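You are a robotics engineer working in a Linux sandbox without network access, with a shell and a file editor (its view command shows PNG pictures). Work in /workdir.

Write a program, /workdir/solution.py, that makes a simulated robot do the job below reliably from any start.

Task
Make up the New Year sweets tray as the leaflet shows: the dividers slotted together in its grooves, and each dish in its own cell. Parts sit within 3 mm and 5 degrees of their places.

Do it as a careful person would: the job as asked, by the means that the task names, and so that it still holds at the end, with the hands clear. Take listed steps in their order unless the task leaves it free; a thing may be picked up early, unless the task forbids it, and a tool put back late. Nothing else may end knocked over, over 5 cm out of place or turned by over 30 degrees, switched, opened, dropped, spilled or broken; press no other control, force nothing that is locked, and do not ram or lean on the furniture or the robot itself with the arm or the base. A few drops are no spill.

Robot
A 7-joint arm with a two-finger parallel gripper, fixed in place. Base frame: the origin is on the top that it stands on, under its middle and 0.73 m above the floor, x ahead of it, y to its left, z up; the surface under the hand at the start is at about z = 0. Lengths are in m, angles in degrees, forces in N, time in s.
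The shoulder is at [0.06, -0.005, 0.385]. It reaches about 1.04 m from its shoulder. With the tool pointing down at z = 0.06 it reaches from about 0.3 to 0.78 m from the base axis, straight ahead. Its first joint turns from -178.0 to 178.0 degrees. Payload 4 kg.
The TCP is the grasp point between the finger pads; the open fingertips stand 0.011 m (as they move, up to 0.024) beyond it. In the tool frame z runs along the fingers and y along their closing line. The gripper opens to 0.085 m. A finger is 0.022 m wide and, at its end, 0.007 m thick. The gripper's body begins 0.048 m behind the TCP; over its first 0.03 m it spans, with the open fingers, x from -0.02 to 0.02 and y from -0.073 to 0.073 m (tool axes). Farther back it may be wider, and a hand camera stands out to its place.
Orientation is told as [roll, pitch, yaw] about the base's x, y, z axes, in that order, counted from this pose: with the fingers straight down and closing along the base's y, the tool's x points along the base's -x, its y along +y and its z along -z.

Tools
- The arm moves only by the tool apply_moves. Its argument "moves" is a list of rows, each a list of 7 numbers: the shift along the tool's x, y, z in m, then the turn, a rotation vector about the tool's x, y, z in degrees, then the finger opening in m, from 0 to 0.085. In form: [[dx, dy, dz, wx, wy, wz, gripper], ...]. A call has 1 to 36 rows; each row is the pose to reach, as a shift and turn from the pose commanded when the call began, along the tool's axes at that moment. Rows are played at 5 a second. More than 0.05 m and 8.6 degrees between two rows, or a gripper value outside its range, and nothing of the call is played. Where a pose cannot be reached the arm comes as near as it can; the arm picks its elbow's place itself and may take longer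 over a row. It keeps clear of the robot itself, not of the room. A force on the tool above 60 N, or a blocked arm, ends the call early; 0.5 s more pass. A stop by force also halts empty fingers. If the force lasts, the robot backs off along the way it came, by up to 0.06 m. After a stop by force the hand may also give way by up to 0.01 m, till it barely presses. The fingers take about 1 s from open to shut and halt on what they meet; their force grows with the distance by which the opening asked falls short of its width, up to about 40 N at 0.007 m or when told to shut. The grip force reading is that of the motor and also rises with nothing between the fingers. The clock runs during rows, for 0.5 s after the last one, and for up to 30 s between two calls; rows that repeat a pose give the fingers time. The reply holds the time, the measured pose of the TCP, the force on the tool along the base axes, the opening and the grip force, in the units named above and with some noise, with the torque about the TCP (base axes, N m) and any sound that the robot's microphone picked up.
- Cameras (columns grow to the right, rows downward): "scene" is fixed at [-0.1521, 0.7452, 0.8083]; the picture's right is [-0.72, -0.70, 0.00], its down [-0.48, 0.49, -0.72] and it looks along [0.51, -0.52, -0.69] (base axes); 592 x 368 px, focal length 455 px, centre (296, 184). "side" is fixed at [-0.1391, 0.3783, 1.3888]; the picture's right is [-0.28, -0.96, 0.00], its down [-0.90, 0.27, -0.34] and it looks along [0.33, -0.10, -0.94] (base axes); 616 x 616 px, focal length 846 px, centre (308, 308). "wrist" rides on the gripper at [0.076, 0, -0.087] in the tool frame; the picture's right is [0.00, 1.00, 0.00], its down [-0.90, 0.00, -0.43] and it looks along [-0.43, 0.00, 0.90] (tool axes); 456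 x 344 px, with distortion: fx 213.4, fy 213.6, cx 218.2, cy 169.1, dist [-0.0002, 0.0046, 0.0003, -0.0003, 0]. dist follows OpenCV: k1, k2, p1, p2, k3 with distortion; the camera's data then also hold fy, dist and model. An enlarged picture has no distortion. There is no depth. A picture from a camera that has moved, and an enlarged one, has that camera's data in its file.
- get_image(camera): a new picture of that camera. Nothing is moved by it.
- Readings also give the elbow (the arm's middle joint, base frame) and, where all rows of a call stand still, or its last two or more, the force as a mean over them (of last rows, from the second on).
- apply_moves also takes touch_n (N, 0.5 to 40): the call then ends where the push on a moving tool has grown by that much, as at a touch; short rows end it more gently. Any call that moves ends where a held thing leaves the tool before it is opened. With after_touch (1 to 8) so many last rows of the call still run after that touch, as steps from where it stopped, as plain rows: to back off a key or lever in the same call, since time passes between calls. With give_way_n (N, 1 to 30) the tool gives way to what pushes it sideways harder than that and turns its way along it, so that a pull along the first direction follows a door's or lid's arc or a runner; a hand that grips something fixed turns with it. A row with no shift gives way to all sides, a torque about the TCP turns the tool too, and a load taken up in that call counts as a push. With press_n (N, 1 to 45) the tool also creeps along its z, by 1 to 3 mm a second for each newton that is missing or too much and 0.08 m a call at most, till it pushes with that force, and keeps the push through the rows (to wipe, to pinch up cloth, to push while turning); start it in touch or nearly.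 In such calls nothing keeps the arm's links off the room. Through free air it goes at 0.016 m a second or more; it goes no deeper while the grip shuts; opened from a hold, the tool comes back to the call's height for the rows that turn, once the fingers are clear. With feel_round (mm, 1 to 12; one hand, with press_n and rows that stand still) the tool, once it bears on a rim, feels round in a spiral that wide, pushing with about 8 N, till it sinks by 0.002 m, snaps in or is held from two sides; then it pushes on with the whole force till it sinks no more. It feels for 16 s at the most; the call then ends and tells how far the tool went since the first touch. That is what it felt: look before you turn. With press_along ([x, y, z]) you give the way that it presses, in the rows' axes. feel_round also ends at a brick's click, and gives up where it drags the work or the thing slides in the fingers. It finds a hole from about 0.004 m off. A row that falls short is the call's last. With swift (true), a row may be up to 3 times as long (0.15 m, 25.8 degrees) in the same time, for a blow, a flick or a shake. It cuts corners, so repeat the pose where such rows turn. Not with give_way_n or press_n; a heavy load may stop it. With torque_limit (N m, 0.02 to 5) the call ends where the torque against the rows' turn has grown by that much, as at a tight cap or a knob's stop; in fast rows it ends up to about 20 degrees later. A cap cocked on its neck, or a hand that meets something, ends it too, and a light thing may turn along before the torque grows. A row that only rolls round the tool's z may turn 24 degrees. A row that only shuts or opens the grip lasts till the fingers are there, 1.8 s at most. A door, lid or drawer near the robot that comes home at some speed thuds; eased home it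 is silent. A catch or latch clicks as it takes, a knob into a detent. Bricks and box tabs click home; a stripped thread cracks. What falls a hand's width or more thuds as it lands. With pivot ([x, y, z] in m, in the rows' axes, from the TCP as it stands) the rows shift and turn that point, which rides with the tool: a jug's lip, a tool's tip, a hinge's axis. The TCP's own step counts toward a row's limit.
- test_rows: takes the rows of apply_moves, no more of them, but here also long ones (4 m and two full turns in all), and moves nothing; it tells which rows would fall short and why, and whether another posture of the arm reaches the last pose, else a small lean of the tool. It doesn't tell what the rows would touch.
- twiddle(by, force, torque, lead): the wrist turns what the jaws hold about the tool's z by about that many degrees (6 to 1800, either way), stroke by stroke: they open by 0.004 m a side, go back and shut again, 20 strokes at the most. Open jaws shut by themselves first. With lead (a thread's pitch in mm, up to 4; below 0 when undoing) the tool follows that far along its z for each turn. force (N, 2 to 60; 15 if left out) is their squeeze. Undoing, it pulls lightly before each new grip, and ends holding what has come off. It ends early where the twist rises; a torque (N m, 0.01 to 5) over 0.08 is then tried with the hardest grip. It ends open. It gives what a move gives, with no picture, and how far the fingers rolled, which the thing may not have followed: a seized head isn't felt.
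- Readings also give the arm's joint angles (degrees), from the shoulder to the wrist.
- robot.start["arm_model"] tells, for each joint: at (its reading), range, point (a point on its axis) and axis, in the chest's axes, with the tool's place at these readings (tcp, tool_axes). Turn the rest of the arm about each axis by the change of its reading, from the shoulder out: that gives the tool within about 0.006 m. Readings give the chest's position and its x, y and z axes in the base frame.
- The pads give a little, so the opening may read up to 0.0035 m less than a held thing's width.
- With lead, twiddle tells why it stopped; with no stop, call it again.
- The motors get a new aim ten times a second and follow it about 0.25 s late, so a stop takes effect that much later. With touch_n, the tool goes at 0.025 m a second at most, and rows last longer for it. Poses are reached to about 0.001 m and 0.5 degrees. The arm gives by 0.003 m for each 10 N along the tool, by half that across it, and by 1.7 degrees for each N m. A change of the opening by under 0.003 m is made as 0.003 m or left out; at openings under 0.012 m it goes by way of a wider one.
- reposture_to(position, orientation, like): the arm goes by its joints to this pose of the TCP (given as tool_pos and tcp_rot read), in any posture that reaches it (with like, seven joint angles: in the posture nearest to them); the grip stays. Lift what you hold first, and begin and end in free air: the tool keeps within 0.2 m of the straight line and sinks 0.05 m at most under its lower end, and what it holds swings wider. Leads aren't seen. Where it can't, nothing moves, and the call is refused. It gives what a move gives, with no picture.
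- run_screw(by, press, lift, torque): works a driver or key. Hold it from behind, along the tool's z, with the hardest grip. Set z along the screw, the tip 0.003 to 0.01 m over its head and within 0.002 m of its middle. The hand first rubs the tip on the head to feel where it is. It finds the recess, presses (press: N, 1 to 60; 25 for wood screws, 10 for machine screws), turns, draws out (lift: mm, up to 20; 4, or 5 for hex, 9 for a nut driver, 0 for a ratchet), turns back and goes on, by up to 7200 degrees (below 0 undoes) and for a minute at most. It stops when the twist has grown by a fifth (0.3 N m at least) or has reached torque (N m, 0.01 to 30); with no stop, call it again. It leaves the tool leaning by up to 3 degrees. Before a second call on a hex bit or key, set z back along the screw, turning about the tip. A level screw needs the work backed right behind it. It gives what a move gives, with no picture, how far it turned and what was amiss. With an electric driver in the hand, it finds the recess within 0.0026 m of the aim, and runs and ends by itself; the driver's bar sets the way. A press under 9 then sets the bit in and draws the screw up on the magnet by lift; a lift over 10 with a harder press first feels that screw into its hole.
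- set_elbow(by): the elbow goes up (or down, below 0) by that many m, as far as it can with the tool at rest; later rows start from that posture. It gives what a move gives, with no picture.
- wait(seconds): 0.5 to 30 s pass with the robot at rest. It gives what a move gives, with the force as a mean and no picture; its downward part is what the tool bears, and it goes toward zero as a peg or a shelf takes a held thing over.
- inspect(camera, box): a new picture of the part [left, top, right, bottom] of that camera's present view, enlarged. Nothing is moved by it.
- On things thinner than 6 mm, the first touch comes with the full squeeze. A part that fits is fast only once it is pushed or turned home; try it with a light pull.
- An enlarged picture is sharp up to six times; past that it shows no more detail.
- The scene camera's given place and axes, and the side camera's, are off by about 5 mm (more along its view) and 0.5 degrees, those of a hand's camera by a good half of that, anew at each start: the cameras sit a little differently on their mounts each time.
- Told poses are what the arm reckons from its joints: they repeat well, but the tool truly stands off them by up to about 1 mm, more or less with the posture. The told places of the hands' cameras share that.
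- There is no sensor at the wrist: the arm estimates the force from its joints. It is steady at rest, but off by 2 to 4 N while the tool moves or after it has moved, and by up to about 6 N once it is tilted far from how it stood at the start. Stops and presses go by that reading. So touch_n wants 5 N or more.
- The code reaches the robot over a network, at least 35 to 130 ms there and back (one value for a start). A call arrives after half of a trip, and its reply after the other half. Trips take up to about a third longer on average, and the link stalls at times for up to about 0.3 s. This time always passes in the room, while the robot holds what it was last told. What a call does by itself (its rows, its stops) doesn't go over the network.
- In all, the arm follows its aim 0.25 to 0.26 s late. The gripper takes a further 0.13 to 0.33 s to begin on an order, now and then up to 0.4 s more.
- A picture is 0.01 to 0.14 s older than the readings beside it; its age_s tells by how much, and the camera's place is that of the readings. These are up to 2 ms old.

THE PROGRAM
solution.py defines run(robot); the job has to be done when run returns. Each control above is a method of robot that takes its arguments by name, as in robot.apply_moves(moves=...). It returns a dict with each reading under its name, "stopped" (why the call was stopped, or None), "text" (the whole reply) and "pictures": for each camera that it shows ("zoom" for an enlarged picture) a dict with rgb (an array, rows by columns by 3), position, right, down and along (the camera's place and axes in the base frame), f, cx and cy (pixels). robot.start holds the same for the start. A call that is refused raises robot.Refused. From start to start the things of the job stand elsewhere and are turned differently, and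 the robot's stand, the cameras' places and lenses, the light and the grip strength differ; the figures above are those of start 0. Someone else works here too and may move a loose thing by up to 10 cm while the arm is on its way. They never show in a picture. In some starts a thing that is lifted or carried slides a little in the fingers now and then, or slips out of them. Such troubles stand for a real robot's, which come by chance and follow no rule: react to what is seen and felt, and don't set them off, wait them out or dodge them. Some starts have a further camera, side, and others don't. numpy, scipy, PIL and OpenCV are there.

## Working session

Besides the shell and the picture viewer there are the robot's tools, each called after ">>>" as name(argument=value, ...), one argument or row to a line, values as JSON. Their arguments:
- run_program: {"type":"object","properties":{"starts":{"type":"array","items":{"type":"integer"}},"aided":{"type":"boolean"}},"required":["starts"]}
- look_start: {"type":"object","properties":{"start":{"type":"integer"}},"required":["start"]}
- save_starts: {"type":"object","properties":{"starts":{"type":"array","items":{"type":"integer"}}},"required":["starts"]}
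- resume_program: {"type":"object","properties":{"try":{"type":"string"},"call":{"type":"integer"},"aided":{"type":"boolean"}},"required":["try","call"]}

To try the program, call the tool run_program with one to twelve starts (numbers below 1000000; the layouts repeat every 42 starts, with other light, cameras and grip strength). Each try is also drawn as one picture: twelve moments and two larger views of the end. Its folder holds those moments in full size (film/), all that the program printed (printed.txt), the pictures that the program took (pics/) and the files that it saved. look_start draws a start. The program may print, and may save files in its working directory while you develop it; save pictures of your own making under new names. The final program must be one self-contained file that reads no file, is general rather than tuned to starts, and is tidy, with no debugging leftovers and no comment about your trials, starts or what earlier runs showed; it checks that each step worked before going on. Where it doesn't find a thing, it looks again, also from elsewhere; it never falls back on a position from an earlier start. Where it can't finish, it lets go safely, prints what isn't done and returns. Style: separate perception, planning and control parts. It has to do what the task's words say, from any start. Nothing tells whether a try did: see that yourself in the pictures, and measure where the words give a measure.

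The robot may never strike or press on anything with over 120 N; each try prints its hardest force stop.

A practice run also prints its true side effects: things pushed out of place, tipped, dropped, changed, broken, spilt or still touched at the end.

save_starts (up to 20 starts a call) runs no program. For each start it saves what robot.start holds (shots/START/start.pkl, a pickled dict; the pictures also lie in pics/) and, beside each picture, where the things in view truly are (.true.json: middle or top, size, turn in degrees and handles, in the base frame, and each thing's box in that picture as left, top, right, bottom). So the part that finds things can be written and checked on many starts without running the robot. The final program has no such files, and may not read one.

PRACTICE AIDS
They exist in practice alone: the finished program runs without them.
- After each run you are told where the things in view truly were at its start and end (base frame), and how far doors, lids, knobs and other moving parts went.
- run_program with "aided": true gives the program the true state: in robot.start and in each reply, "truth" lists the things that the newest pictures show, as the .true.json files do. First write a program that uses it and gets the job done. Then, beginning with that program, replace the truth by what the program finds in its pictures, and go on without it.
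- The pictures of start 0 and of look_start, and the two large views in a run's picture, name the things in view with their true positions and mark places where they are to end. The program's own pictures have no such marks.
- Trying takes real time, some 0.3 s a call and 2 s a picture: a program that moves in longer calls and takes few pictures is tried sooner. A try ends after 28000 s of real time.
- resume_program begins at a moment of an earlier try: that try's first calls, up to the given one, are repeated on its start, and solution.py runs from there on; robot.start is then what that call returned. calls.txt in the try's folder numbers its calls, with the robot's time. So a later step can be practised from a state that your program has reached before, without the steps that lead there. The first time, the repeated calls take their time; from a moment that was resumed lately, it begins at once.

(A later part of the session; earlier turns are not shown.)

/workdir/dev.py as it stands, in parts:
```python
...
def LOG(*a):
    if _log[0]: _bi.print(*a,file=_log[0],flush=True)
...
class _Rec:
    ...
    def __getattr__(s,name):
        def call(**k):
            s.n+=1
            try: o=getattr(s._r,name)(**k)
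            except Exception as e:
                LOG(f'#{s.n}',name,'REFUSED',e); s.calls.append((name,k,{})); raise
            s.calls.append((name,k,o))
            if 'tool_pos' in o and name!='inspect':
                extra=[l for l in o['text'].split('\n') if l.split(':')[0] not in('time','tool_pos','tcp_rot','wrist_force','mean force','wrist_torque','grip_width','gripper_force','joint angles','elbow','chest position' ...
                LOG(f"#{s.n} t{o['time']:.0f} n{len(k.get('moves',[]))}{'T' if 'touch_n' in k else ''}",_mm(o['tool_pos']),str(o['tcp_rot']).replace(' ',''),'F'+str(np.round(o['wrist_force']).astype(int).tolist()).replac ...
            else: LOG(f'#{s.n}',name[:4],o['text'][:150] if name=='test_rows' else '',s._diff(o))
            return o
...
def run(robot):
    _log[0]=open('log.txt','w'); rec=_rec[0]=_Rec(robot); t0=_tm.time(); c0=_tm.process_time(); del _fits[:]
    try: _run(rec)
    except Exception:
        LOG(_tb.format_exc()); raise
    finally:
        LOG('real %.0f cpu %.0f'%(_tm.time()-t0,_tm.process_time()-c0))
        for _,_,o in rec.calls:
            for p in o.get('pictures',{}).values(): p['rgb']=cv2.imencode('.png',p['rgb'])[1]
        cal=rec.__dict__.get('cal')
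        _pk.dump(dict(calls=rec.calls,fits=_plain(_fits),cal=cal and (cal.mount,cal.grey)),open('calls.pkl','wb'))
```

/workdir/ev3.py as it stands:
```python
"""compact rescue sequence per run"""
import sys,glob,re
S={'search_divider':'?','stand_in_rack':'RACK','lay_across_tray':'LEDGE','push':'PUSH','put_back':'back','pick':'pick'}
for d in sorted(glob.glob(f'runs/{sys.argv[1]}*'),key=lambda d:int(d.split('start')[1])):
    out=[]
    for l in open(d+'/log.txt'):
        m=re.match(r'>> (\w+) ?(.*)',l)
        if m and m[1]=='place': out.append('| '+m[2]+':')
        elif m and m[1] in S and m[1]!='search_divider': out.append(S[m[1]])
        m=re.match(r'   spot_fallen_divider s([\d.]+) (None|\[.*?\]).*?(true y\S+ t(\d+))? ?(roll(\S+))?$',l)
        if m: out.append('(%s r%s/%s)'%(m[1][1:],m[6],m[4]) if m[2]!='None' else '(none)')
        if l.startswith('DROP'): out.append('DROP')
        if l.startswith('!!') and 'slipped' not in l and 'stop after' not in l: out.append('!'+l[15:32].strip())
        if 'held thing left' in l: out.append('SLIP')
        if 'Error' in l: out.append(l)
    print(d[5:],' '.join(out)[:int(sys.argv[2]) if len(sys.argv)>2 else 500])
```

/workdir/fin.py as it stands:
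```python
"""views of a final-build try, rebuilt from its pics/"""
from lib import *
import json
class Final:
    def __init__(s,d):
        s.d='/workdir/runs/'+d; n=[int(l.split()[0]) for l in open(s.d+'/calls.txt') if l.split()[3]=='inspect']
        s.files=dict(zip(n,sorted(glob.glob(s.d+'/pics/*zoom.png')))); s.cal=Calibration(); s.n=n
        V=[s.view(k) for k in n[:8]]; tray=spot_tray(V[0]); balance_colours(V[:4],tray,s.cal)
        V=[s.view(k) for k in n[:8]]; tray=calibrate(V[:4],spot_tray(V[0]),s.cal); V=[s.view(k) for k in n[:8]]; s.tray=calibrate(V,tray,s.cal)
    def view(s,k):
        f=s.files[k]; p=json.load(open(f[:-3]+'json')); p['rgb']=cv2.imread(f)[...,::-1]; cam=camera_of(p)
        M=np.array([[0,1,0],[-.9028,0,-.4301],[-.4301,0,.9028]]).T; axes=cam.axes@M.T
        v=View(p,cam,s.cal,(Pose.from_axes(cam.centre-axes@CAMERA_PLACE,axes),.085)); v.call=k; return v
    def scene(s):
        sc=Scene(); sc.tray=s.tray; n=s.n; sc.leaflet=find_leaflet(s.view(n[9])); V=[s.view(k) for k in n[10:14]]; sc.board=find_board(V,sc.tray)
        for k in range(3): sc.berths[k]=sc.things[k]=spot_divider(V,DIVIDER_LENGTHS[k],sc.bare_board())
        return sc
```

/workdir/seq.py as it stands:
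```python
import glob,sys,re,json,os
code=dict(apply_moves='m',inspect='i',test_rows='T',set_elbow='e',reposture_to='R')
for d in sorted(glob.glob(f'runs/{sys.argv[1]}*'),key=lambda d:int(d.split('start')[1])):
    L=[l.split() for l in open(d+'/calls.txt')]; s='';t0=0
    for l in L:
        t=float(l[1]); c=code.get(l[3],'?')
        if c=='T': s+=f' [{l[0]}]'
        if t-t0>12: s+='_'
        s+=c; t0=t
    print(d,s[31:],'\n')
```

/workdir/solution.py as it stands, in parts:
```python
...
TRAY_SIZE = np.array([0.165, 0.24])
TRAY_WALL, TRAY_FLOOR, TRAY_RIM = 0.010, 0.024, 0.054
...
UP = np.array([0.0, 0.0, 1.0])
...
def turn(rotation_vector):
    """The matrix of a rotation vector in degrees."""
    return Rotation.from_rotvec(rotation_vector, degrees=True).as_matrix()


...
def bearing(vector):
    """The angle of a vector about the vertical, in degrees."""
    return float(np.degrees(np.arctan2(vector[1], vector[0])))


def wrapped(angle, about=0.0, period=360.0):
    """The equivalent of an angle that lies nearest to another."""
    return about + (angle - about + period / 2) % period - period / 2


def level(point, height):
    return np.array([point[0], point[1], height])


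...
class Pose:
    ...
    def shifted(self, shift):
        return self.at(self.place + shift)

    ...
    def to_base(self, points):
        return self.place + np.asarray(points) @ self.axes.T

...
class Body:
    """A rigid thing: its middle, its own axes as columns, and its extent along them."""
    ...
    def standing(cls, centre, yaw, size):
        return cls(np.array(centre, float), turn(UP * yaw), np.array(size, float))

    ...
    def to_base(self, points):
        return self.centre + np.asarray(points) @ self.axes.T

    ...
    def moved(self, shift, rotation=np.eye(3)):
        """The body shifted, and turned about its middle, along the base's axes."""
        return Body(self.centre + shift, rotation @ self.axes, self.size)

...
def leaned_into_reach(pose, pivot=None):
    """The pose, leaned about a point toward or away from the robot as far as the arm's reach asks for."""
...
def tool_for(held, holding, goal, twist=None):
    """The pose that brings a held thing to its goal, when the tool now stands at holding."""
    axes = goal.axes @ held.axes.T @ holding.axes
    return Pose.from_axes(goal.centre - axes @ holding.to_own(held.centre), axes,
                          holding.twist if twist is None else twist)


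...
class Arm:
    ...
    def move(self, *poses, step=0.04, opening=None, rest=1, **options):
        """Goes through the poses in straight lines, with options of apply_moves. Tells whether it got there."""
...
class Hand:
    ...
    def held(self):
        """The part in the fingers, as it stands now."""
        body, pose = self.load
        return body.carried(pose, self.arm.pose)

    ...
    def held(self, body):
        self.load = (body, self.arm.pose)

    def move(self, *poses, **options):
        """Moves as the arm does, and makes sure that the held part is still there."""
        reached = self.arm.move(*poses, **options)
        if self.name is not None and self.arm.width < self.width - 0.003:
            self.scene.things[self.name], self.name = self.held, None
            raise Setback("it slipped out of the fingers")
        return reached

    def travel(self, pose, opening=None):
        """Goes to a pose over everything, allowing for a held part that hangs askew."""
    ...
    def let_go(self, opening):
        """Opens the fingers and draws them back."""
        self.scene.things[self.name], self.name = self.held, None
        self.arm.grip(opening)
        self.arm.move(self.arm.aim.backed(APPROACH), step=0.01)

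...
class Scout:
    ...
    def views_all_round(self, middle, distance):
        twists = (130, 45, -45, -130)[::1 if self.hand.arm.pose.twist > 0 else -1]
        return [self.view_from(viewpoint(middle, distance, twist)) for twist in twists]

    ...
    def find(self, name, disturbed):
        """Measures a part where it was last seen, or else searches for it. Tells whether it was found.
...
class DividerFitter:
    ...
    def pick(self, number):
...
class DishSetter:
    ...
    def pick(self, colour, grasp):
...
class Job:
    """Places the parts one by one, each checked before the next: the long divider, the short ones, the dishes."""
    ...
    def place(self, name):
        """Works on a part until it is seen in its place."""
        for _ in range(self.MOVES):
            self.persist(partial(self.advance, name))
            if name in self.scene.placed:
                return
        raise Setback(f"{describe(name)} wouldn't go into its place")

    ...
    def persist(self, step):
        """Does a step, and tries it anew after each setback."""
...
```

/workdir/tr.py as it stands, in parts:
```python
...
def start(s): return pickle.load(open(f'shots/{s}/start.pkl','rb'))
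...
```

View /workdir/v/a.png

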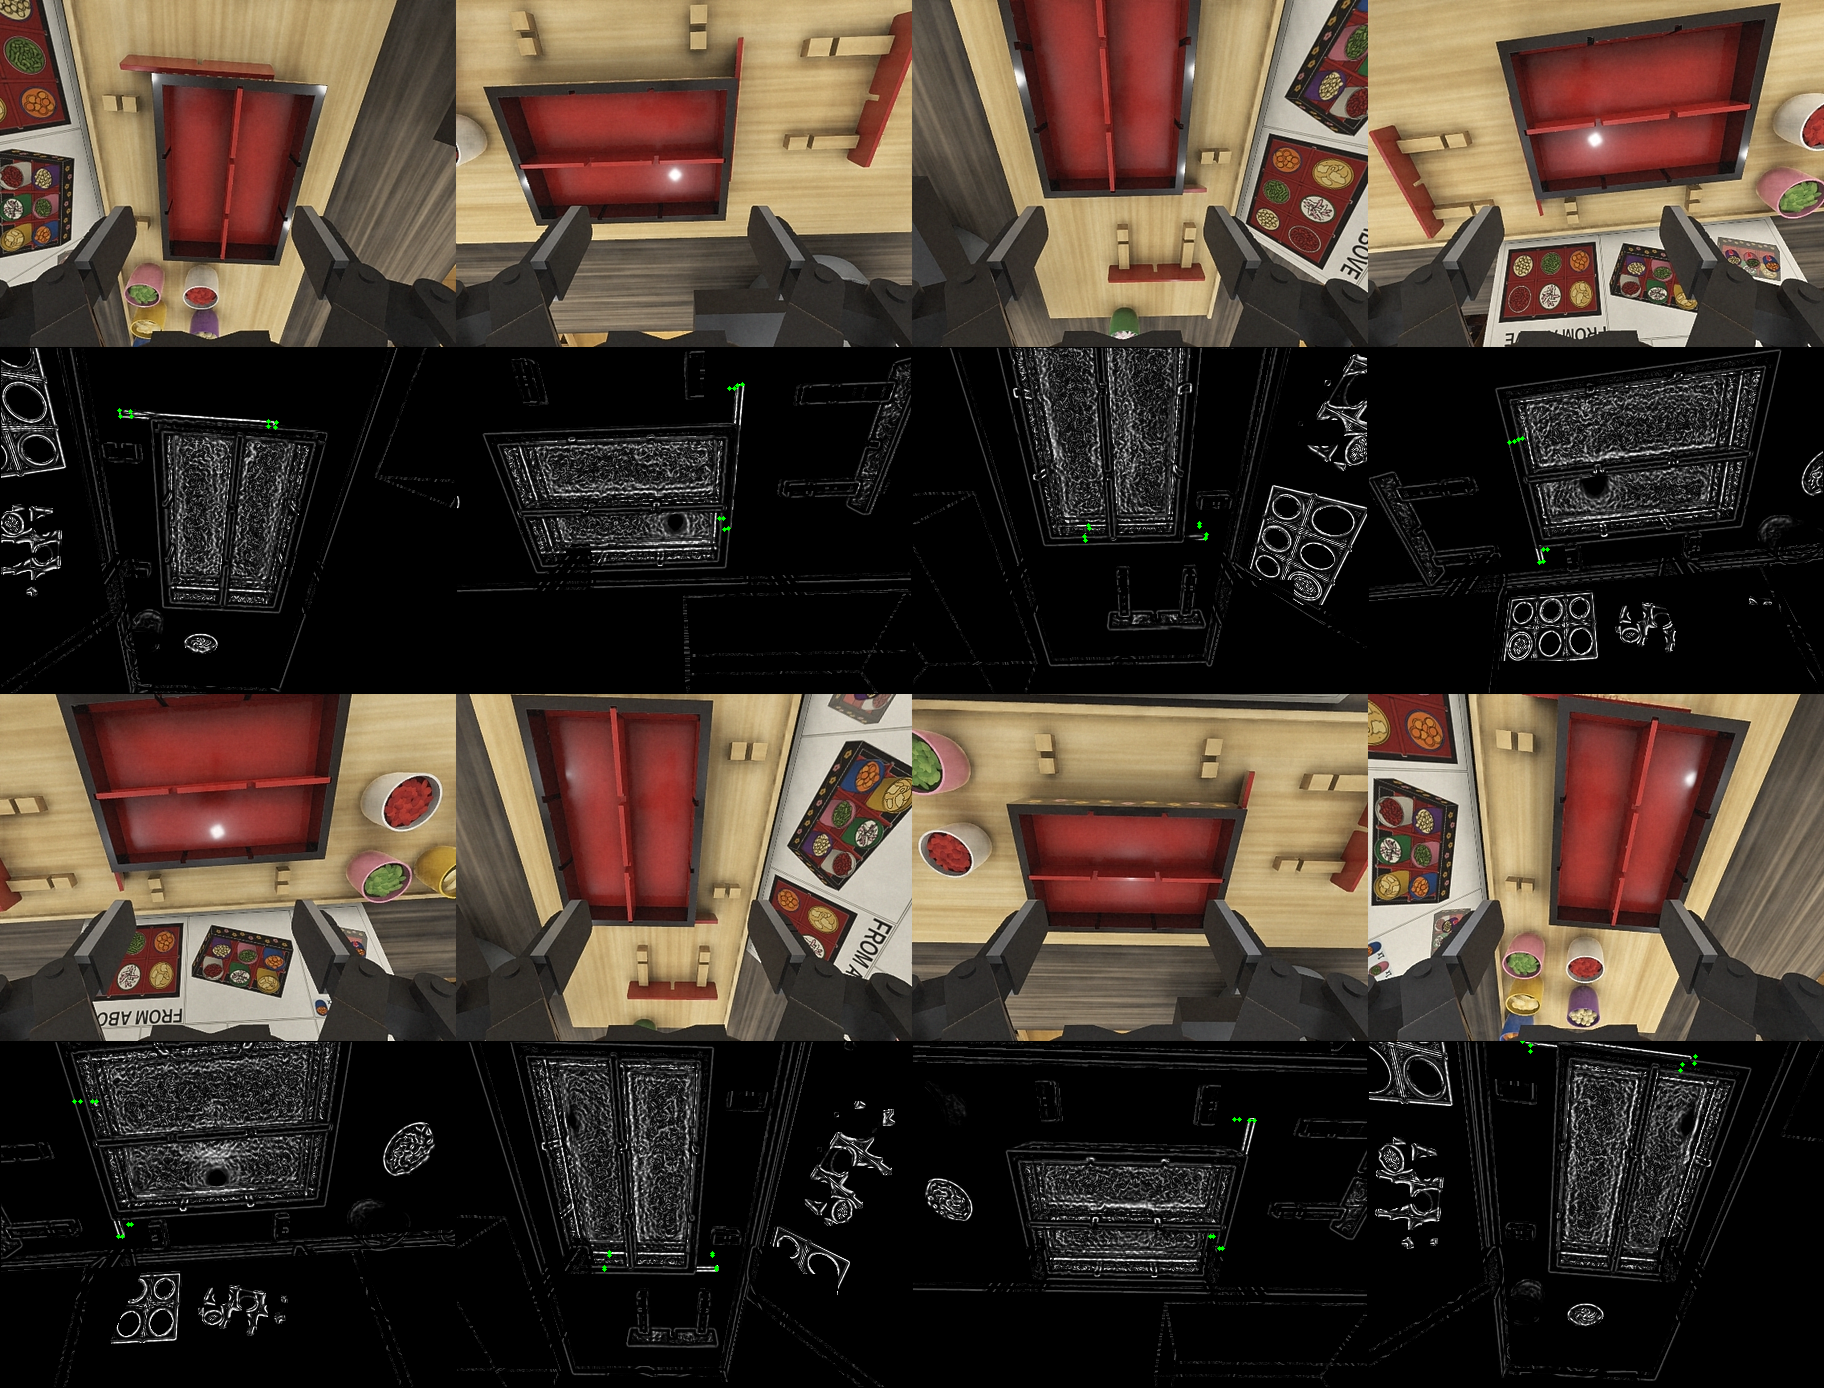

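```bash
cd /workdir
python3 ev3.py 025 330; python3 ev3.py 026 330
cat > x_wall.py <<'E'


# ---- experiment: let each divider go beside the tray's outer wall, record the search views, leave it there ----
def run_wall(robot):
    job=Job(robot); hand,arm,scene,scout=job.hand,job.arm,job.scene,job.scout
    rng=np.random.default_rng(int(abs(robot.start['pictures']['scene']['position'][0])*1e6))
    for step in (scout.find_tray,scout.study_leaflet,scout.survey): job.persist(step)
    walls={0:(1,0) if rng.random()<.75 else (-1,0)}
    order=[0,1] if rng.random()<.4 else [1]
    if order==[1]: job.place(0)
    for number in order[:1]:
        scout.find(number,False); job.fitter.pick(number)
        side=np.array((*walls.get(number,(0,-1)),0.)); half=abs(side[:2]@TRAY_SIZE)/2
        lean=rng.choice([0,0,12,22,35,45]); out=scene.tray.axes@side; along=np.cross(UP,out)
        yaw=wrapped(bearing(along),hand.held.yaw,180); off=half+.0045+.015*np.sin(np.radians(lean))*1.2+rng.uniform(0,.003)
        g=Body.standing(level(scene.tray.centre+off*out+along*(rng.uniform(-.01,.05) if number else rng.uniform(-.02,.02)),.062),yaw,hand.held.size)
        g=g.moved(0,turn(-along*lean*.6))
        pose=leaned_into_reach(tool_for(hand.held,arm.pose,g)); hand.travel(pose.shifted(UP*.04)); hand.move(pose,step=.005,touch_n=7)
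        LOG('DROP',number,lean); hand.let_go(.02)
        scene.things[number]=g.moved(np.append(rng.normal(0,.03,2),0)-.03*out)
        for point in (scene.things[number].centre,g.centre+.02*out,scene.tray.to_base((.05,0,0))):
            LOG('>> search_divider',number)
            views=scout.views_all_round(level(point,TRAY_FLOOR),.165); LOG('   spot_fallen_divider s0.00 None')
_run=run_wall
E
cat src/p*.py dev.py x_wall.py > solution.py; python3 -m py_compile solution.py
```

```text
025_start0 | 0: pick DROP (.46 r-0/8) RACK pick | 1: pick DROP (.34 r-15/0) RACK pick | 2: pick DROP (.71 r-90/90) LEDGE (.56 r-90/90) RACK pick
025_start1 | 0: pick DROP (.39 r-56/59) PUSH (.41 r63/60) LEDGE !fingers didn't ge (.46 r55/58) RACK pick back !tray isn't where pick | 1: pick DROP (.50 r90/90) LEDGE (.52 r-90/90) RACK pick | 2: pick DROP (.51 r-90/90) LEDGE (.57 r-90/90) RACK pick
025_start2 | 0: pick DROP (.49 r-0/8) RACK pick | 1: pick DROP (.54 r-90/90) RACK pick | 2: pick DROP (.57 r90/90) LEDGE (.49 r-90/90) RACK pick
025_start3 | 0: pick DROP (.23 r138/126) PUSH (.31 r90/124) LEDGE !fingers didn't ge (.31 r90/123) PUSH !e is no room to t (.29 r90/123) PUSH !e is no room to t (.30 r-90/123) PUSH !e is no room to t (.30 r90/123) PUSH !e is no room to t (.31 r-90/123) PUSH !e is no room to t
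025_start4 | 0: pick DROP (.37 r0/0) PUSH RACK pick | 1: pick DROP pick !sn't where it was pick !sn't where it was (.59 r90/90) RACK pick | 2: pick DROP (.70 r-90/90) LEDGE (.56 r90/90) RACK pick SLIP (.55 r90/90) LEDGE (.53 r-90/90) RACK pick
025_start7 | 0: pick DROP (.58 r90/89) RACK !fingers didn't ge (.64 r-90/88) LEDGE (.60 r90/90) RACK pick | 1: pick DROP (.34 r-14/0) RACK pick | 2: pick DROP (.55 r90/90) LEDGE (.56 r90/90) RACK pick
025_start9 | 0: pick DROP (.55 r-90/90) LEDGE (.55 r90/90) RACK pick | 1: pick DROP (.48 r90/90) RACK pick | 2: pick DROP (.29 r0/0) pick
025_start10 | 0: pick DROP (.45 r-53/55) PUSH (.41 r-59/60) LEDGE !fingers didn't ge (.43 r-58/59) LEDGE !fingers didn't ge (.45 r-56/57) PUSH (.42 r58/59) LEDGE !fingers didn't ge (.53 r-49/51) RACK pick | 1: pick DROP RACK !fingers didn't ge RACK !fingers didn't ge RACK !fingers didn't ge RACK !fingers didn't ge RACK !fingers didn't ge
026_start1 | 0: pick DROP (.47 r-53/55) PUSH (.41 r-60/60) LEDGE (.57 r90/90) RACK pick | 1: pick DROP (.48 r90/88) RACK !fingers didn't ge (.47 r78/76) LEDGE (.53 r-90/90) RACK !fingers didn't ge (.52 r-90/90) RACK pick | 2: pick DROP (.53 r90/90) LEDGE (.56 r90/90) RACK pick
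026_start3 | 0: pick DROP (.37 r-123/123) PUSH (.38 r-121/120) LEDGE (.49 r90/90) RACK pick | 1: pick DROP (.62 r-90/90) LEDGE (.51 r-90/90) RACK pick | 2: pick DROP (.45 r-90/90) LEDGE (.52 r90/90) RACK pick
026_start5 | 0: pick DROP (.41 r-123/122) PUSH (.42 r-121/120) LEDGE (.54 r-90/90) RACK pick | 1: pick | 2: pick DROP (.59 r90/90) LEDGE (.53 r-90/90) RACK pick
026_start6 | 0: pick DROP (.58 r-90/88) RACK !fingers didn't ge (.53 r-90/90) LEDGE (.61 r90/90) RACK pick | 1: pick DROP (.55 r90/90) RACK pick | 2: pick DROP (.43 r-0/0) pick
026_start8 | 0: pick DROP (.36 r-58/59) PUSH (.36 r-61/61) LEDGE (.52 r-90/90) RACK pick | 1: pick DROP (.45 r0/0) pick | 2: pick DROP (.52 r-90/90) LEDGE (.52 r-90/90) RACK pick
026_start10 | 0: pick DROP (none) (none) (none) (none) !long divider wasn (none) (.21 r-0/22) PUSH !e is no room to t (.21 r-39/22) RACK !fingers didn't ge (none) (none) (none) (none) !long divider wasn (none) (none) (.21 r46/22) RACK !fingers didn't ge
026_start11 | 0: pick DROP (.45 r53/57) PUSH (.43 r-61/60) LEDGE (.59 r90/90) RACK pick SLIP (.29 r-0/0) pick | 1: pick DROP (.37 r-0/0) pick | 2: pick DROP (.51 r90/90) LEDGE (.55 r-90/90) RACK pick
026_start12 | 0: pick DROP (.45 r-0/0) pick | 1: pick DROP (.52 r-90/90) RACK pick | 2: pick
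```

>>> run_program(
  starts=[0,1,2,3,6,7,9,10,12,23,33,43],
  aided=true,
)

```text
start 0: the program ran to its end; ended at 218 s after 102 calls; force stops 0; side effects: none; picture: runs/031_start0/film.png
truly, at the start (base frame, m): long divider middle [0.44, 0.145, 0.031], turned -90.0 degrees; short divider middle [0.37, -0.075, 0.031], turned 0.0 degrees; short divider middle [0.37, -0.135, 0.031], turned 0.0 degrees; yellow sweets dish middle [0.399, 0.599, 0.027], turned -175.0 degrees; green sweets dish middle [0.356, -0.19, 0.034], turned -56.0 degrees; white sweets dish middle [0.304, 0.368, 0.034], turned -36.0 degrees; blue sweets dish middle [0.306, 0.463, 0.034], turned 161.0 degrees; pink sweets dish middle [0.435, 0.362, 0.034], turned 143.0 degrees; purple sweets dish middle [0.315, 0.563, 0.034], turned -163.0 degrees; sweets tray leaflet middle [0.594, 0.142, 0.133], turned -90.0 degrees; lacquer sweets tray middle [0.313, 0.145, 0.033], turned -90.0 degrees; sweets board middle [0.325, 0.145, 0.013], turned -90.0 degrees
truly, at the end (base frame, m): long divider middle [0.313, 0.145, 0.039], turned -90.0 degrees; short divider middle [0.358, 0.008, 0.015], turned 0.0 degrees; short divider middle [0.37, -0.135, 0.031], turned 0.0 degrees; yellow sweets dish middle [0.399, 0.599, 0.027], turned -175.0 degrees; green sweets dish middle [0.356, -0.19, 0.034], turned -56.0 degrees; white sweets dish middle [0.304, 0.368, 0.034], turned -36.0 degrees; blue sweets dish middle [0.306, 0.463, 0.034], turned 161.0 degrees; pink sweets dish middle [0.435, 0.362, 0.034], turned 143.0 degrees; purple sweets dish middle [0.315, 0.563, 0.034], turned -163.0 degrees; lacquer sweets tray middle [0.313, 0.145, 0.033], turned -90.0 degrees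; sweets board middle [0.325, 0.145, 0.013], turned -90.0 degrees; sweets tray leaflet middle [0.594, 0.142, 0.133], turned -90.0 degrees

start 1: the program ran to its end; ended at 202 s after 97 calls; force stops 0; side effects: none; picture: runs/031_start1/film.png
truly, at the start (base frame, m): long divider middle [0.44, 0.245, 0.031], turned -90.0 degrees; short divider middle [0.37, 0.025, 0.031], turned 0.0 degrees; short divider middle [0.37, -0.035, 0.031], turned 0.0 degrees; yellow sweets dish middle [0.314, 0.658, 0.034], turned 40.0 degrees; green sweets dish middle [0.346, -0.093, 0.034], turned -95.0 degrees; white sweets dish middle [0.34, 0.44, 0.034], turned -90.0 degrees; blue sweets dish middle [0.429, 0.65, 0.034], turned -167.0 degrees; pink sweets dish middle [0.43, 0.44, 0.034], turned -90.0 degrees; purple sweets dish middle [0.34, 0.53, 0.034], turned -90.0 degrees; sweets tray leaflet middle [0.591, 0.254, 0.133], turned -90.0 degrees
truly, at the end (base frame, m): long divider middle [0.313, 0.245, 0.039], turned -90.0 degrees; short divider middle [0.308, 0.08, 0.015], turned 0.0 degrees; short divider middle [0.37, -0.035, 0.031], turned 0.0 degrees; yellow sweets dish middle [0.314, 0.658, 0.034], turned 40.0 degrees; green sweets dish middle [0.346, -0.093, 0.034], turned -95.0 degrees; white sweets dish middle [0.34, 0.44, 0.034], turned -90.0 degrees; blue sweets dish middle [0.429, 0.65, 0.034], turned -167.0 degrees; pink sweets dish middle [0.43, 0.44, 0.034], turned -90.0 degrees; purple sweets dish middle [0.34, 0.53, 0.034], turned -90.0 degrees; lacquer sweets tray middle [0.313, 0.245, 0.033], turned -90.0 degrees; sweets board middle [0.325, 0.245, 0.013], turned -90.0 degrees; sweets tray leaflet middle [0.591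, 0.254, 0.133], turned -90.0 degrees
truly, parts that move: herb spinner crank turns from 0 (shut) to 360 (open) degrees: -0 at the start, -0 to -0 on the way, -0 at the end

start 2: the program ran to its end; ended at 213 s after 104 calls; force stops 0; side effects: none; picture: runs/031_start2/film.png
truly, at the start (base frame, m): long divider middle [0.44, 0.295, 0.031], turned -90.0 degrees; short divider middle [0.37, 0.075, 0.031], turned 0.0 degrees; short divider middle [0.37, 0.015, 0.031], turned 0.0 degrees; yellow sweets dish middle [0.411, 0.78, 0.027], turned -1.0 degrees; green sweets dish middle [0.421, -0.075, 0.034], turned -156.0 degrees; white sweets dish middle [0.34, 0.49, 0.034], turned -90.0 degrees; blue sweets dish middle [0.321, 0.581, 0.034], turned -68.0 degrees; pink sweets dish middle [0.42, 0.482, 0.034], turned -155.0 degrees; purple sweets dish middle [0.311, 0.67, 0.034], turned 57.0 degrees; sweets tray leaflet middle [0.59, 0.295, 0.133], turned -90.0 degrees; lacquer sweets tray middle [0.313, 0.295, 0.033], turned -90.0 degrees; sweets board middle [0.325, 0.295, 0.013], turned -90.0 degrees
truly, at the end (base frame, m): long divider middle [0.313, 0.295, 0.039], turned -90.0 degrees; short divider middle [0.349, 0.152, 0.027], turned 0.0 degrees; short divider middle [0.37, 0.015, 0.031], turned 0.0 degrees; yellow sweets dish middle [0.411, 0.78, 0.027], turned -1.0 degrees; green sweets dish middle [0.421, -0.075, 0.034], turned -156.0 degrees; white sweets dish middle [0.34, 0.49, 0.034], turned -90.0 degrees; blue sweets dish middle [0.321, 0.581, 0.034], turned -68.0 degrees; pink sweets dish middle [0.42, 0.482, 0.034], turned -155.0 degrees; purple sweets dish middle [0.311, 0.67, 0.034], turned 57.0 degrees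; lacquer sweets tray middle [0.313, 0.295, 0.033], turned -90.0 degrees; sweets board middle [0.325, 0.295, 0.013], turned -90.0 degrees; sweets tray leaflet middle [0.59, 0.295, 0.133], turned -90.0 degrees

start 3: the program ran to its end; ended at 212 s after 102 calls; force stops 0; side effects: none; picture: runs/031_start3/film.png
truly, at the start (base frame, m): long divider middle [0.44, 0.245, 0.031], turned -90.0 degrees; short divider middle [0.37, 0.025, 0.031], turned 0.0 degrees; short divider middle [0.37, -0.035, 0.031], turned 0.0 degrees; yellow sweets dish middle [0.43, 0.53, 0.034], turned -90.0 degrees; green sweets dish middle [0.357, -0.095, 0.034], turned -54.0 degrees; white sweets dish middle [0.34, 0.44, 0.034], turned -90.0 degrees; blue sweets dish middle [0.347, 0.65, 0.034], turned 80.0 degrees; pink sweets dish middle [0.416, 0.442, 0.034], turned 93.0 degrees; purple sweets dish middle [0.324, 0.547, 0.034], turned 6.0 degrees; sweets tray leaflet middle [0.593, 0.228, 0.133], turned -90.0 degrees; lacquer sweets tray middle [0.313, 0.245, 0.033], turned -90.0 degrees; sweets board middle [0.325, 0.245, 0.013], turned -90.0 degrees
truly, at the end (base frame, m): long divider middle [0.313, 0.245, 0.039], turned -90.0 degrees; short divider middle [0.316, 0.091, 0.015], turned 0.0 degrees; short divider middle [0.37, -0.035, 0.031], turned 0.0 degrees; yellow sweets dish middle [0.43, 0.53, 0.034], turned -90.0 degrees; green sweets dish middle [0.357, -0.095, 0.034], turned -54.0 degrees; white sweets dish middle [0.34, 0.44, 0.034], turned -90.0 degrees; blue sweets dish middle [0.347, 0.65, 0.034], turned 80.0 degrees; pink sweets dish middle [0.416, 0.442, 0.034], turned 93.0 degrees; purple sweets dish middle [0.324,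 0.547, 0.034], turned 6.0 degrees; lacquer sweets tray middle [0.313, 0.245, 0.033], turned -90.0 degrees; sweets board middle [0.325, 0.245, 0.013], turned -90.0 degrees; sweets tray leaflet middle [0.593, 0.228, 0.133], turned -90.0 degrees

start 6: the program ran to its end; ended at 216 s after 104 calls; force stops 0; side effects: none; picture: runs/031_start6/film.png
truly, at the start (base frame, m): long divider middle [0.44, 0.345, 0.031], turned -90.0 degrees; short divider middle [0.37, 0.125, 0.031], turned 0.0 degrees; short divider middle [0.37, 0.065, 0.031], turned 0.0 degrees; yellow sweets dish middle [0.309, 0.76, 0.034], turned -29.0 degrees; green sweets dish middle [0.45, -0.021, 0.034], turned -69.0 degrees; white sweets dish middle [0.355, 0.517, 0.034], turned 85.0 degrees; blue sweets dish middle [0.448, 0.771, 0.034], turned 51.0 degrees; pink sweets dish middle [0.43, 0.54, 0.034], turned -90.0 degrees; purple sweets dish middle [0.411, 0.626, 0.034], turned -121.0 degrees; sweets tray leaflet middle [0.59, 0.345, 0.133], turned -90.0 degrees
truly, at the end (base frame, m): long divider middle [0.313, 0.345, 0.039], turned -90.0 degrees; short divider middle [0.347, 0.205, 0.015], turned 3.0 degrees; short divider middle [0.37, 0.065, 0.031], turned 0.0 degrees; yellow sweets dish middle [0.309, 0.76, 0.034], turned -29.0 degrees; green sweets dish middle [0.45, -0.021, 0.034], turned -69.0 degrees; white sweets dish middle [0.355, 0.517, 0.034], turned 85.0 degrees; blue sweets dish middle [0.448, 0.771, 0.034], turned 51.0 degrees; pink sweets dish middle [0.43, 0.54, 0.034], turned -90.0 degrees; purple sweets dish middle [0.411, 0.626, 0.034], turned -121.0 degrees; lacquer sweets tray middle [0.313, 0.345, 0.033], turned -90.0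 degrees; sweets board middle [0.325, 0.345, 0.013], turned -90.0 degrees; sweets tray leaflet middle [0.59, 0.345, 0.133], turned -90.0 degrees

start 7: the program ran to its end; ended at 162 s after 72 calls; force stops 0; side effects: none; picture: runs/031_start7/film.png
truly, at the start (base frame, m): long divider middle [0.44, 0.195, 0.031], turned -90.0 degrees; short divider middle [0.37, -0.025, 0.031], turned 0.0 degrees; short divider middle [0.37, -0.085, 0.031], turned 0.0 degrees; yellow sweets dish middle [0.422, 0.464, 0.034], turned -104.0 degrees; green sweets dish middle [0.437, -0.161, 0.034], turned -76.0 degrees; white sweets dish middle [0.326, 0.406, 0.034], turned 96.0 degrees; blue sweets dish middle [0.418, 0.617, 0.034], turned 2.0 degrees; pink sweets dish middle [0.43, 0.39, 0.034], turned -90.0 degrees; purple sweets dish middle [0.326, 0.594, 0.034], turned -115.0 degrees; lacquer sweets tray middle [0.313, 0.195, 0.033], turned -90.0 degrees; sweets board middle [0.325, 0.195, 0.013], turned -90.0 degrees
truly, at the end (base frame, m): long divider middle [0.412, 0.182, 0.027], turned -90.0 degrees; short divider middle [0.37, -0.025, 0.031], turned 0.0 degrees; short divider middle [0.37, -0.085, 0.031], turned 0.0 degrees; yellow sweets dish middle [0.422, 0.464, 0.034], turned -104.0 degrees; green sweets dish middle [0.437, -0.161, 0.034], turned -76.0 degrees; white sweets dish middle [0.326, 0.406, 0.034], turned 96.0 degrees; blue sweets dish middle [0.418, 0.617, 0.034], turned 2.0 degrees; pink sweets dish middle [0.43, 0.39, 0.034], turned -90.0 degrees; purple sweets dish middle [0.326, 0.594, 0.034], turned -115.0 degrees; lacquer sweets tray middle [0.313, 0.195, 0.033], turned -90.0 degrees; sweets board middle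 [0.325, 0.195, 0.013], turned -90.0 degrees; sweets tray leaflet middle [0.59, 0.195, 0.133], turned -90.0 degrees
truly, parts that move: herb spinner crank turns from 0 (shut) to 360 (open) degrees: -0 at the start, -0 to -0 on the way, -0 at the end

start 9: the program ran to its end; ended at 208 s after 101 calls; force stops 0; side effects: none; picture: runs/031_start9/film.png
truly, at the start (base frame, m): long divider middle [0.44, 0.245, 0.031], turned -90.0 degrees; short divider middle [0.37, 0.025, 0.031], turned 0.0 degrees; short divider middle [0.37, -0.035, 0.031], turned 0.0 degrees; yellow sweets dish middle [0.45, 0.624, 0.034], turned -60.0 degrees; green sweets dish middle [0.413, -0.141, 0.034], turned -32.0 degrees; white sweets dish middle [0.306, 0.449, 0.034], turned -95.0 degrees; blue sweets dish middle [0.334, 0.674, 0.034], turned 180.0 degrees; pink sweets dish middle [0.418, 0.429, 0.034], turned -132.0 degrees; purple sweets dish middle [0.34, 0.53, 0.034], turned -90.0 degrees; sweets tray leaflet middle [0.59, 0.245, 0.133], turned -90.0 degrees; lacquer sweets tray middle [0.313, 0.245, 0.033], turned -90.0 degrees; sweets board middle [0.325, 0.245, 0.013], turned -90.0 degrees
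truly, at the end (base frame, m): long divider middle [0.313, 0.246, 0.039], turned -90.0 degrees; short divider middle [0.334, 0.12, 0.027], turned 0.0 degrees; short divider middle [0.37, -0.035, 0.031], turned 0.0 degrees; yellow sweets dish middle [0.45, 0.624, 0.034], turned -60.0 degrees; green sweets dish middle [0.413, -0.141, 0.034], turned -32.0 degrees; white sweets dish middle [0.306, 0.449, 0.034], turned -95.0 degrees; blue sweets dish middle [0.334, 0.674, 0.034], turned 180.0 degrees; pink sweets dish middle [0.418, 0.429, 0.034], turned -132.0 degrees; purple sweets dish middle [0.34, 0.53, 0.034], turned -90.0 degrees; lacquer sweets tray middle [0.313, 0.245, 0.033], turned -90.0 degrees; sweets board middle [0.325, 0.245, 0.013], turned -90.0 degrees; sweets tray leaflet middle [0.59, 0.245, 0.133], turned -90.0 degrees

start 10: the program ran to its end; ended at 160 s after 72 calls; force stops 0; side effects: none; picture: runs/031_start10/film.png
truly, at the start (base frame, m): long divider middle [0.44, 0.245, 0.031], turned -90.0 degrees; short divider middle [0.37, 0.025, 0.031], turned 0.0 degrees; short divider middle [0.37, -0.035, 0.031], turned 0.0 degrees; yellow sweets dish middle [0.43, 0.53, 0.034], turned -90.0 degrees; green sweets dish middle [0.44, -0.157, 0.034], turned -174.0 degrees; white sweets dish middle [0.34, 0.44, 0.034], turned -90.0 degrees; blue sweets dish middle [0.361, 0.626, 0.034], turned -82.0 degrees; pink sweets dish middle [0.43, 0.44, 0.034], turned -90.0 degrees; purple sweets dish middle [0.34, 0.53, 0.034], turned -90.0 degrees; lacquer sweets tray middle [0.313, 0.245, 0.033], turned -90.0 degrees; sweets board middle [0.325, 0.245, 0.013], turned -90.0 degrees; sweets tray leaflet middle [0.59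, 0.245, 0.133], turned -90.0 degrees
truly, at the end (base frame, m): long divider middle [0.409, 0.227, 0.027], turned -90.0 degrees; short divider middle [0.37, 0.025, 0.031], turned 0.0 degrees; short divider middle [0.37, -0.035, 0.031], turned 0.0 degrees; yellow sweets dish middle [0.43, 0.53, 0.034], turned -90.0 degrees; green sweets dish middle [0.44, -0.157, 0.034], turned -174.0 degrees; white sweets dish middle [0.34, 0.44, 0.034], turned -90.0 degrees; blue sweets dish middle [0.361, 0.626, 0.034], turned -82.0 degrees; pink sweets dish middle [0.43, 0.44, 0.034], turned -90.0 degrees; purple sweets dish middle [0.34, 0.53, 0.034], turned -90.0 degrees; lacquer sweets tray middle [0.313, 0.245, 0.033], turned -90.0 degrees; sweets board middle [0.325, 0.245, 0.013], turned -90.0 degrees; sweets tray leaflet middle [0.59, 0.245, 0.133], turned -90.0 degrees
truly, parts that move: herb spinner crank turns from 0 (shut) to 360 (open) degrees: -0 at the start, -0 to -0 on the way, -0 at the end

start 12: the program ran to its end; ended at 205 s after 98 calls; force stops 0; side effects: none; picture: runs/031_start12/film.png
truly, at the start (base frame, m): long divider middle [0.44, 0.295, 0.031], turned -90.0 degrees; short divider middle [0.37, 0.075, 0.031], turned 0.0 degrees; short divider middle [0.37, 0.015, 0.031], turned 0.0 degrees; yellow sweets dish middle [0.322, 0.672, 0.034], turned -112.0 degrees; green sweets dish middle [0.43, -0.06, 0.034], turned -76.0 degrees; white sweets dish middle [0.304, 0.477, 0.034], turned -167.0 degrees; blue sweets dish middle [0.431, 0.586, 0.034], turned -80.0 degrees; pink sweets dish middle [0.39, 0.489, 0.034], turned 156.0 degrees; purple sweets dish middle [0.441, 0.661, 0.034], turned -180.0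 degrees; sweets tray leaflet middle [0.59, 0.295, 0.133], turned -90.0 degrees; lacquer sweets tray middle [0.313, 0.295, 0.033], turned -90.0 degrees; sweets board middle [0.325, 0.295, 0.013], turned -90.0 degrees
truly, at the end (base frame, m): long divider middle [0.313, 0.295, 0.039], turned -90.0 degrees; short divider middle [0.331, 0.155, 0.027], turned -1.0 degrees; short divider middle [0.37, 0.015, 0.031], turned 0.0 degrees; yellow sweets dish middle [0.322, 0.672, 0.034], turned -112.0 degrees; green sweets dish middle [0.43, -0.06, 0.034], turned -76.0 degrees; white sweets dish middle [0.304, 0.477, 0.034], turned -167.0 degrees; blue sweets dish middle [0.431, 0.586, 0.034], turned -80.0 degrees; pink sweets dish middle [0.39, 0.489, 0.034], turned 156.0 degrees; purple sweets dish middle [0.441, 0.661, 0.034], turned -180.0 degrees; lacquer sweets tray middle [0.313, 0.295, 0.033], turned -90.0 degrees; sweets board middle [0.325, 0.295, 0.013], turned -90.0 degrees; sweets tray leaflet middle [0.59, 0.295, 0.133], turned -90.0 degrees

start 23: the program ran to its end; ended at 216 s after 98 calls; force stops 0; side effects: none; picture: runs/031_start23/film.png
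truly, at the start (base frame, m): long divider middle [0.44, 0.145, 0.031], turned -90.0 degrees; short divider middle [0.37, -0.075, 0.031], turned 0.0 degrees; short divider middle [0.37, -0.135, 0.031], turned 0.0 degrees; yellow sweets dish middle [0.327, 0.529, 0.034], turned -65.0 degrees; green sweets dish middle [0.449, -0.267, 0.034], turned 87.0 degrees; white sweets dish middle [0.34, 0.34, 0.034], turned -90.0 degrees; blue sweets dish middle [0.447, 0.505, 0.034], turned 50.0 degrees; pink sweets dish middle [0.43, 0.34, 0.034], turned -90.0 degrees; purple sweets dish middle [0.34, 0.43, 0.034], turned -90.0 degrees; lacquer sweets tray middle [0.313, 0.145, 0.033], turned -90.0 degrees; sweets board middle [0.325, 0.145, 0.013], turned -90.0 degrees
truly, at the end (base frame, m): long divider middle [0.313, 0.145, 0.039], turned -90.0 degrees; short divider middle [0.333, 0.018, 0.027], turned 0.0 degrees; short divider middle [0.37, -0.135, 0.031], turned 0.0 degrees; yellow sweets dish middle [0.327, 0.529, 0.034], turned -65.0 degrees; green sweets dish middle [0.449, -0.267, 0.034], turned 87.0 degrees; white sweets dish middle [0.34, 0.34, 0.034], turned -90.0 degrees; blue sweets dish middle [0.447, 0.505, 0.034], turned 50.0 degrees; pink sweets dish middle [0.43, 0.34, 0.034], turned -90.0 degrees; purple sweets dish middle [0.34, 0.43, 0.034], turned -90.0 degrees; lacquer sweets tray middle [0.313, 0.145, 0.033], turned -90.0 degrees; sweets board middle [0.325, 0.145, 0.013], turned -90.0 degrees; sweets tray leaflet middle [0.59, 0.145, 0.133], turned -90.0 degrees
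truly, parts that move: herb spinner crank turns from 0 (shut) to 360 (open) degrees: -0 at the start, -0 to -0 on the way, -0 at the end

start 33: the program ran to its end; ended at 212 s after 100 calls; force stops 0; side effects: none; picture: runs/031_start33/film.png
truly, at the start (base frame, m): long divider middle [0.44, 0.295, 0.031], turned -90.0 degrees; short divider middle [0.37, 0.075, 0.031], turned 0.0 degrees; short divider middle [0.37, 0.015, 0.031], turned 0.0 degrees; yellow sweets dish middle [0.328, 0.685, 0.034], turned -127.0 degrees; green sweets dish middle [0.442, -0.19, 0.027], turned 3.0 degrees; white sweets dish middle [0.314, 0.497, 0.034], turned -74.0 degrees; blue sweets dish middle [0.43, 0.607, 0.034], turned 114.0 degrees; pink sweets dish middle [0.43, 0.49, 0.034], turned -90.0 degrees; purple sweets dish middle [0.341, 0.604, 0.034], turned -179.0 degrees; sweets tray leaflet middle [0.59, 0.295, 0.133], turned -90.0 degrees; lacquer sweets tray middle [0.313, 0.295, 0.033], turned -90.0 degrees; sweets board middle [0.325, 0.295, 0.013], turned -90.0 degrees
truly, at the end (base frame, m): long divider middle [0.313, 0.295, 0.039], turned -90.0 degrees; short divider middle [0.37, 0.075, 0.031], turned 0.0 degrees; short divider middle [0.306, 0.153, 0.027], turned -1.0 degrees; yellow sweets dish middle [0.328, 0.685, 0.034], turned -127.0 degrees; green sweets dish middle [0.442, -0.19, 0.027], turned 3.0 degrees; white sweets dish middle [0.314, 0.497, 0.034], turned -74.0 degrees; blue sweets dish middle [0.43, 0.607, 0.034], turned 114.0 degrees; pink sweets dish middle [0.43, 0.49, 0.034], turned -90.0 degrees; purple sweets dish middle [0.341, 0.604, 0.034], turned -179.0 degrees; lacquer sweets tray middle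 [0.313, 0.295, 0.033], turned -90.0 degrees; sweets board middle [0.325, 0.295, 0.013], turned -90.0 degrees; sweets tray leaflet middle [0.59, 0.295, 0.133], turned -90.0 degrees

start 43: the program ran to its end; ended at 214 s after 99 calls; force stops 0; side effects: none; picture: runs/031_start43/film.png
truly, at the start (base frame, m): long divider middle [0.44, 0.245, 0.031], turned -90.0 degrees; short divider middle [0.37, 0.025, 0.031], turned 0.0 degrees; short divider middle [0.37, -0.035, 0.031], turned 0.0 degrees; yellow sweets dish middle [0.314, 0.658, 0.034], turned 40.0 degrees; green sweets dish middle [0.346, -0.093, 0.034], turned -95.0 degrees; white sweets dish middle [0.34, 0.44, 0.034], turned -90.0 degrees; blue sweets dish middle [0.429, 0.65, 0.034], turned -167.0 degrees; pink sweets dish middle [0.43, 0.44, 0.034], turned -90.0 degrees; purple sweets dish middle [0.34, 0.53, 0.034], turned -90.0 degrees; sweets tray leaflet middle [0.591, 0.254, 0.133], turned -90.0 degrees; lacquer sweets tray middle [0.313, 0.245, 0.033], turned -90.0 degrees; sweets board middle [0.325, 0.245, 0.013], turned -90.0 degrees
truly, at the end (base frame, m): long divider middle [0.313, 0.245, 0.039], turned -90.0 degrees; short divider middle [0.327, 0.081, 0.015], turned 2.0 degrees; short divider middle [0.37, -0.035, 0.031], turned 0.0 degrees; yellow sweets dish middle [0.314, 0.658, 0.034], turned 40.0 degrees; green sweets dish middle [0.346, -0.093, 0.034], turned -95.0 degrees; white sweets dish middle [0.34, 0.44, 0.034], turned -90.0 degrees; blue sweets dish middle [0.429, 0.65, 0.034], turned -167.0 degrees; pink sweets dish middle [0.43, 0.44, 0.034], turned -90.0 degrees; purple sweets dish middle [0.34, 0.53, 0.034], turned -90.0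 degrees; lacquer sweets tray middle [0.313, 0.245, 0.033], turned -90.0 degrees; sweets board middle [0.325, 0.245, 0.013], turned -90.0 degrees; sweets tray leaflet middle [0.591, 0.254, 0.133], turned -90.0 degrees
```

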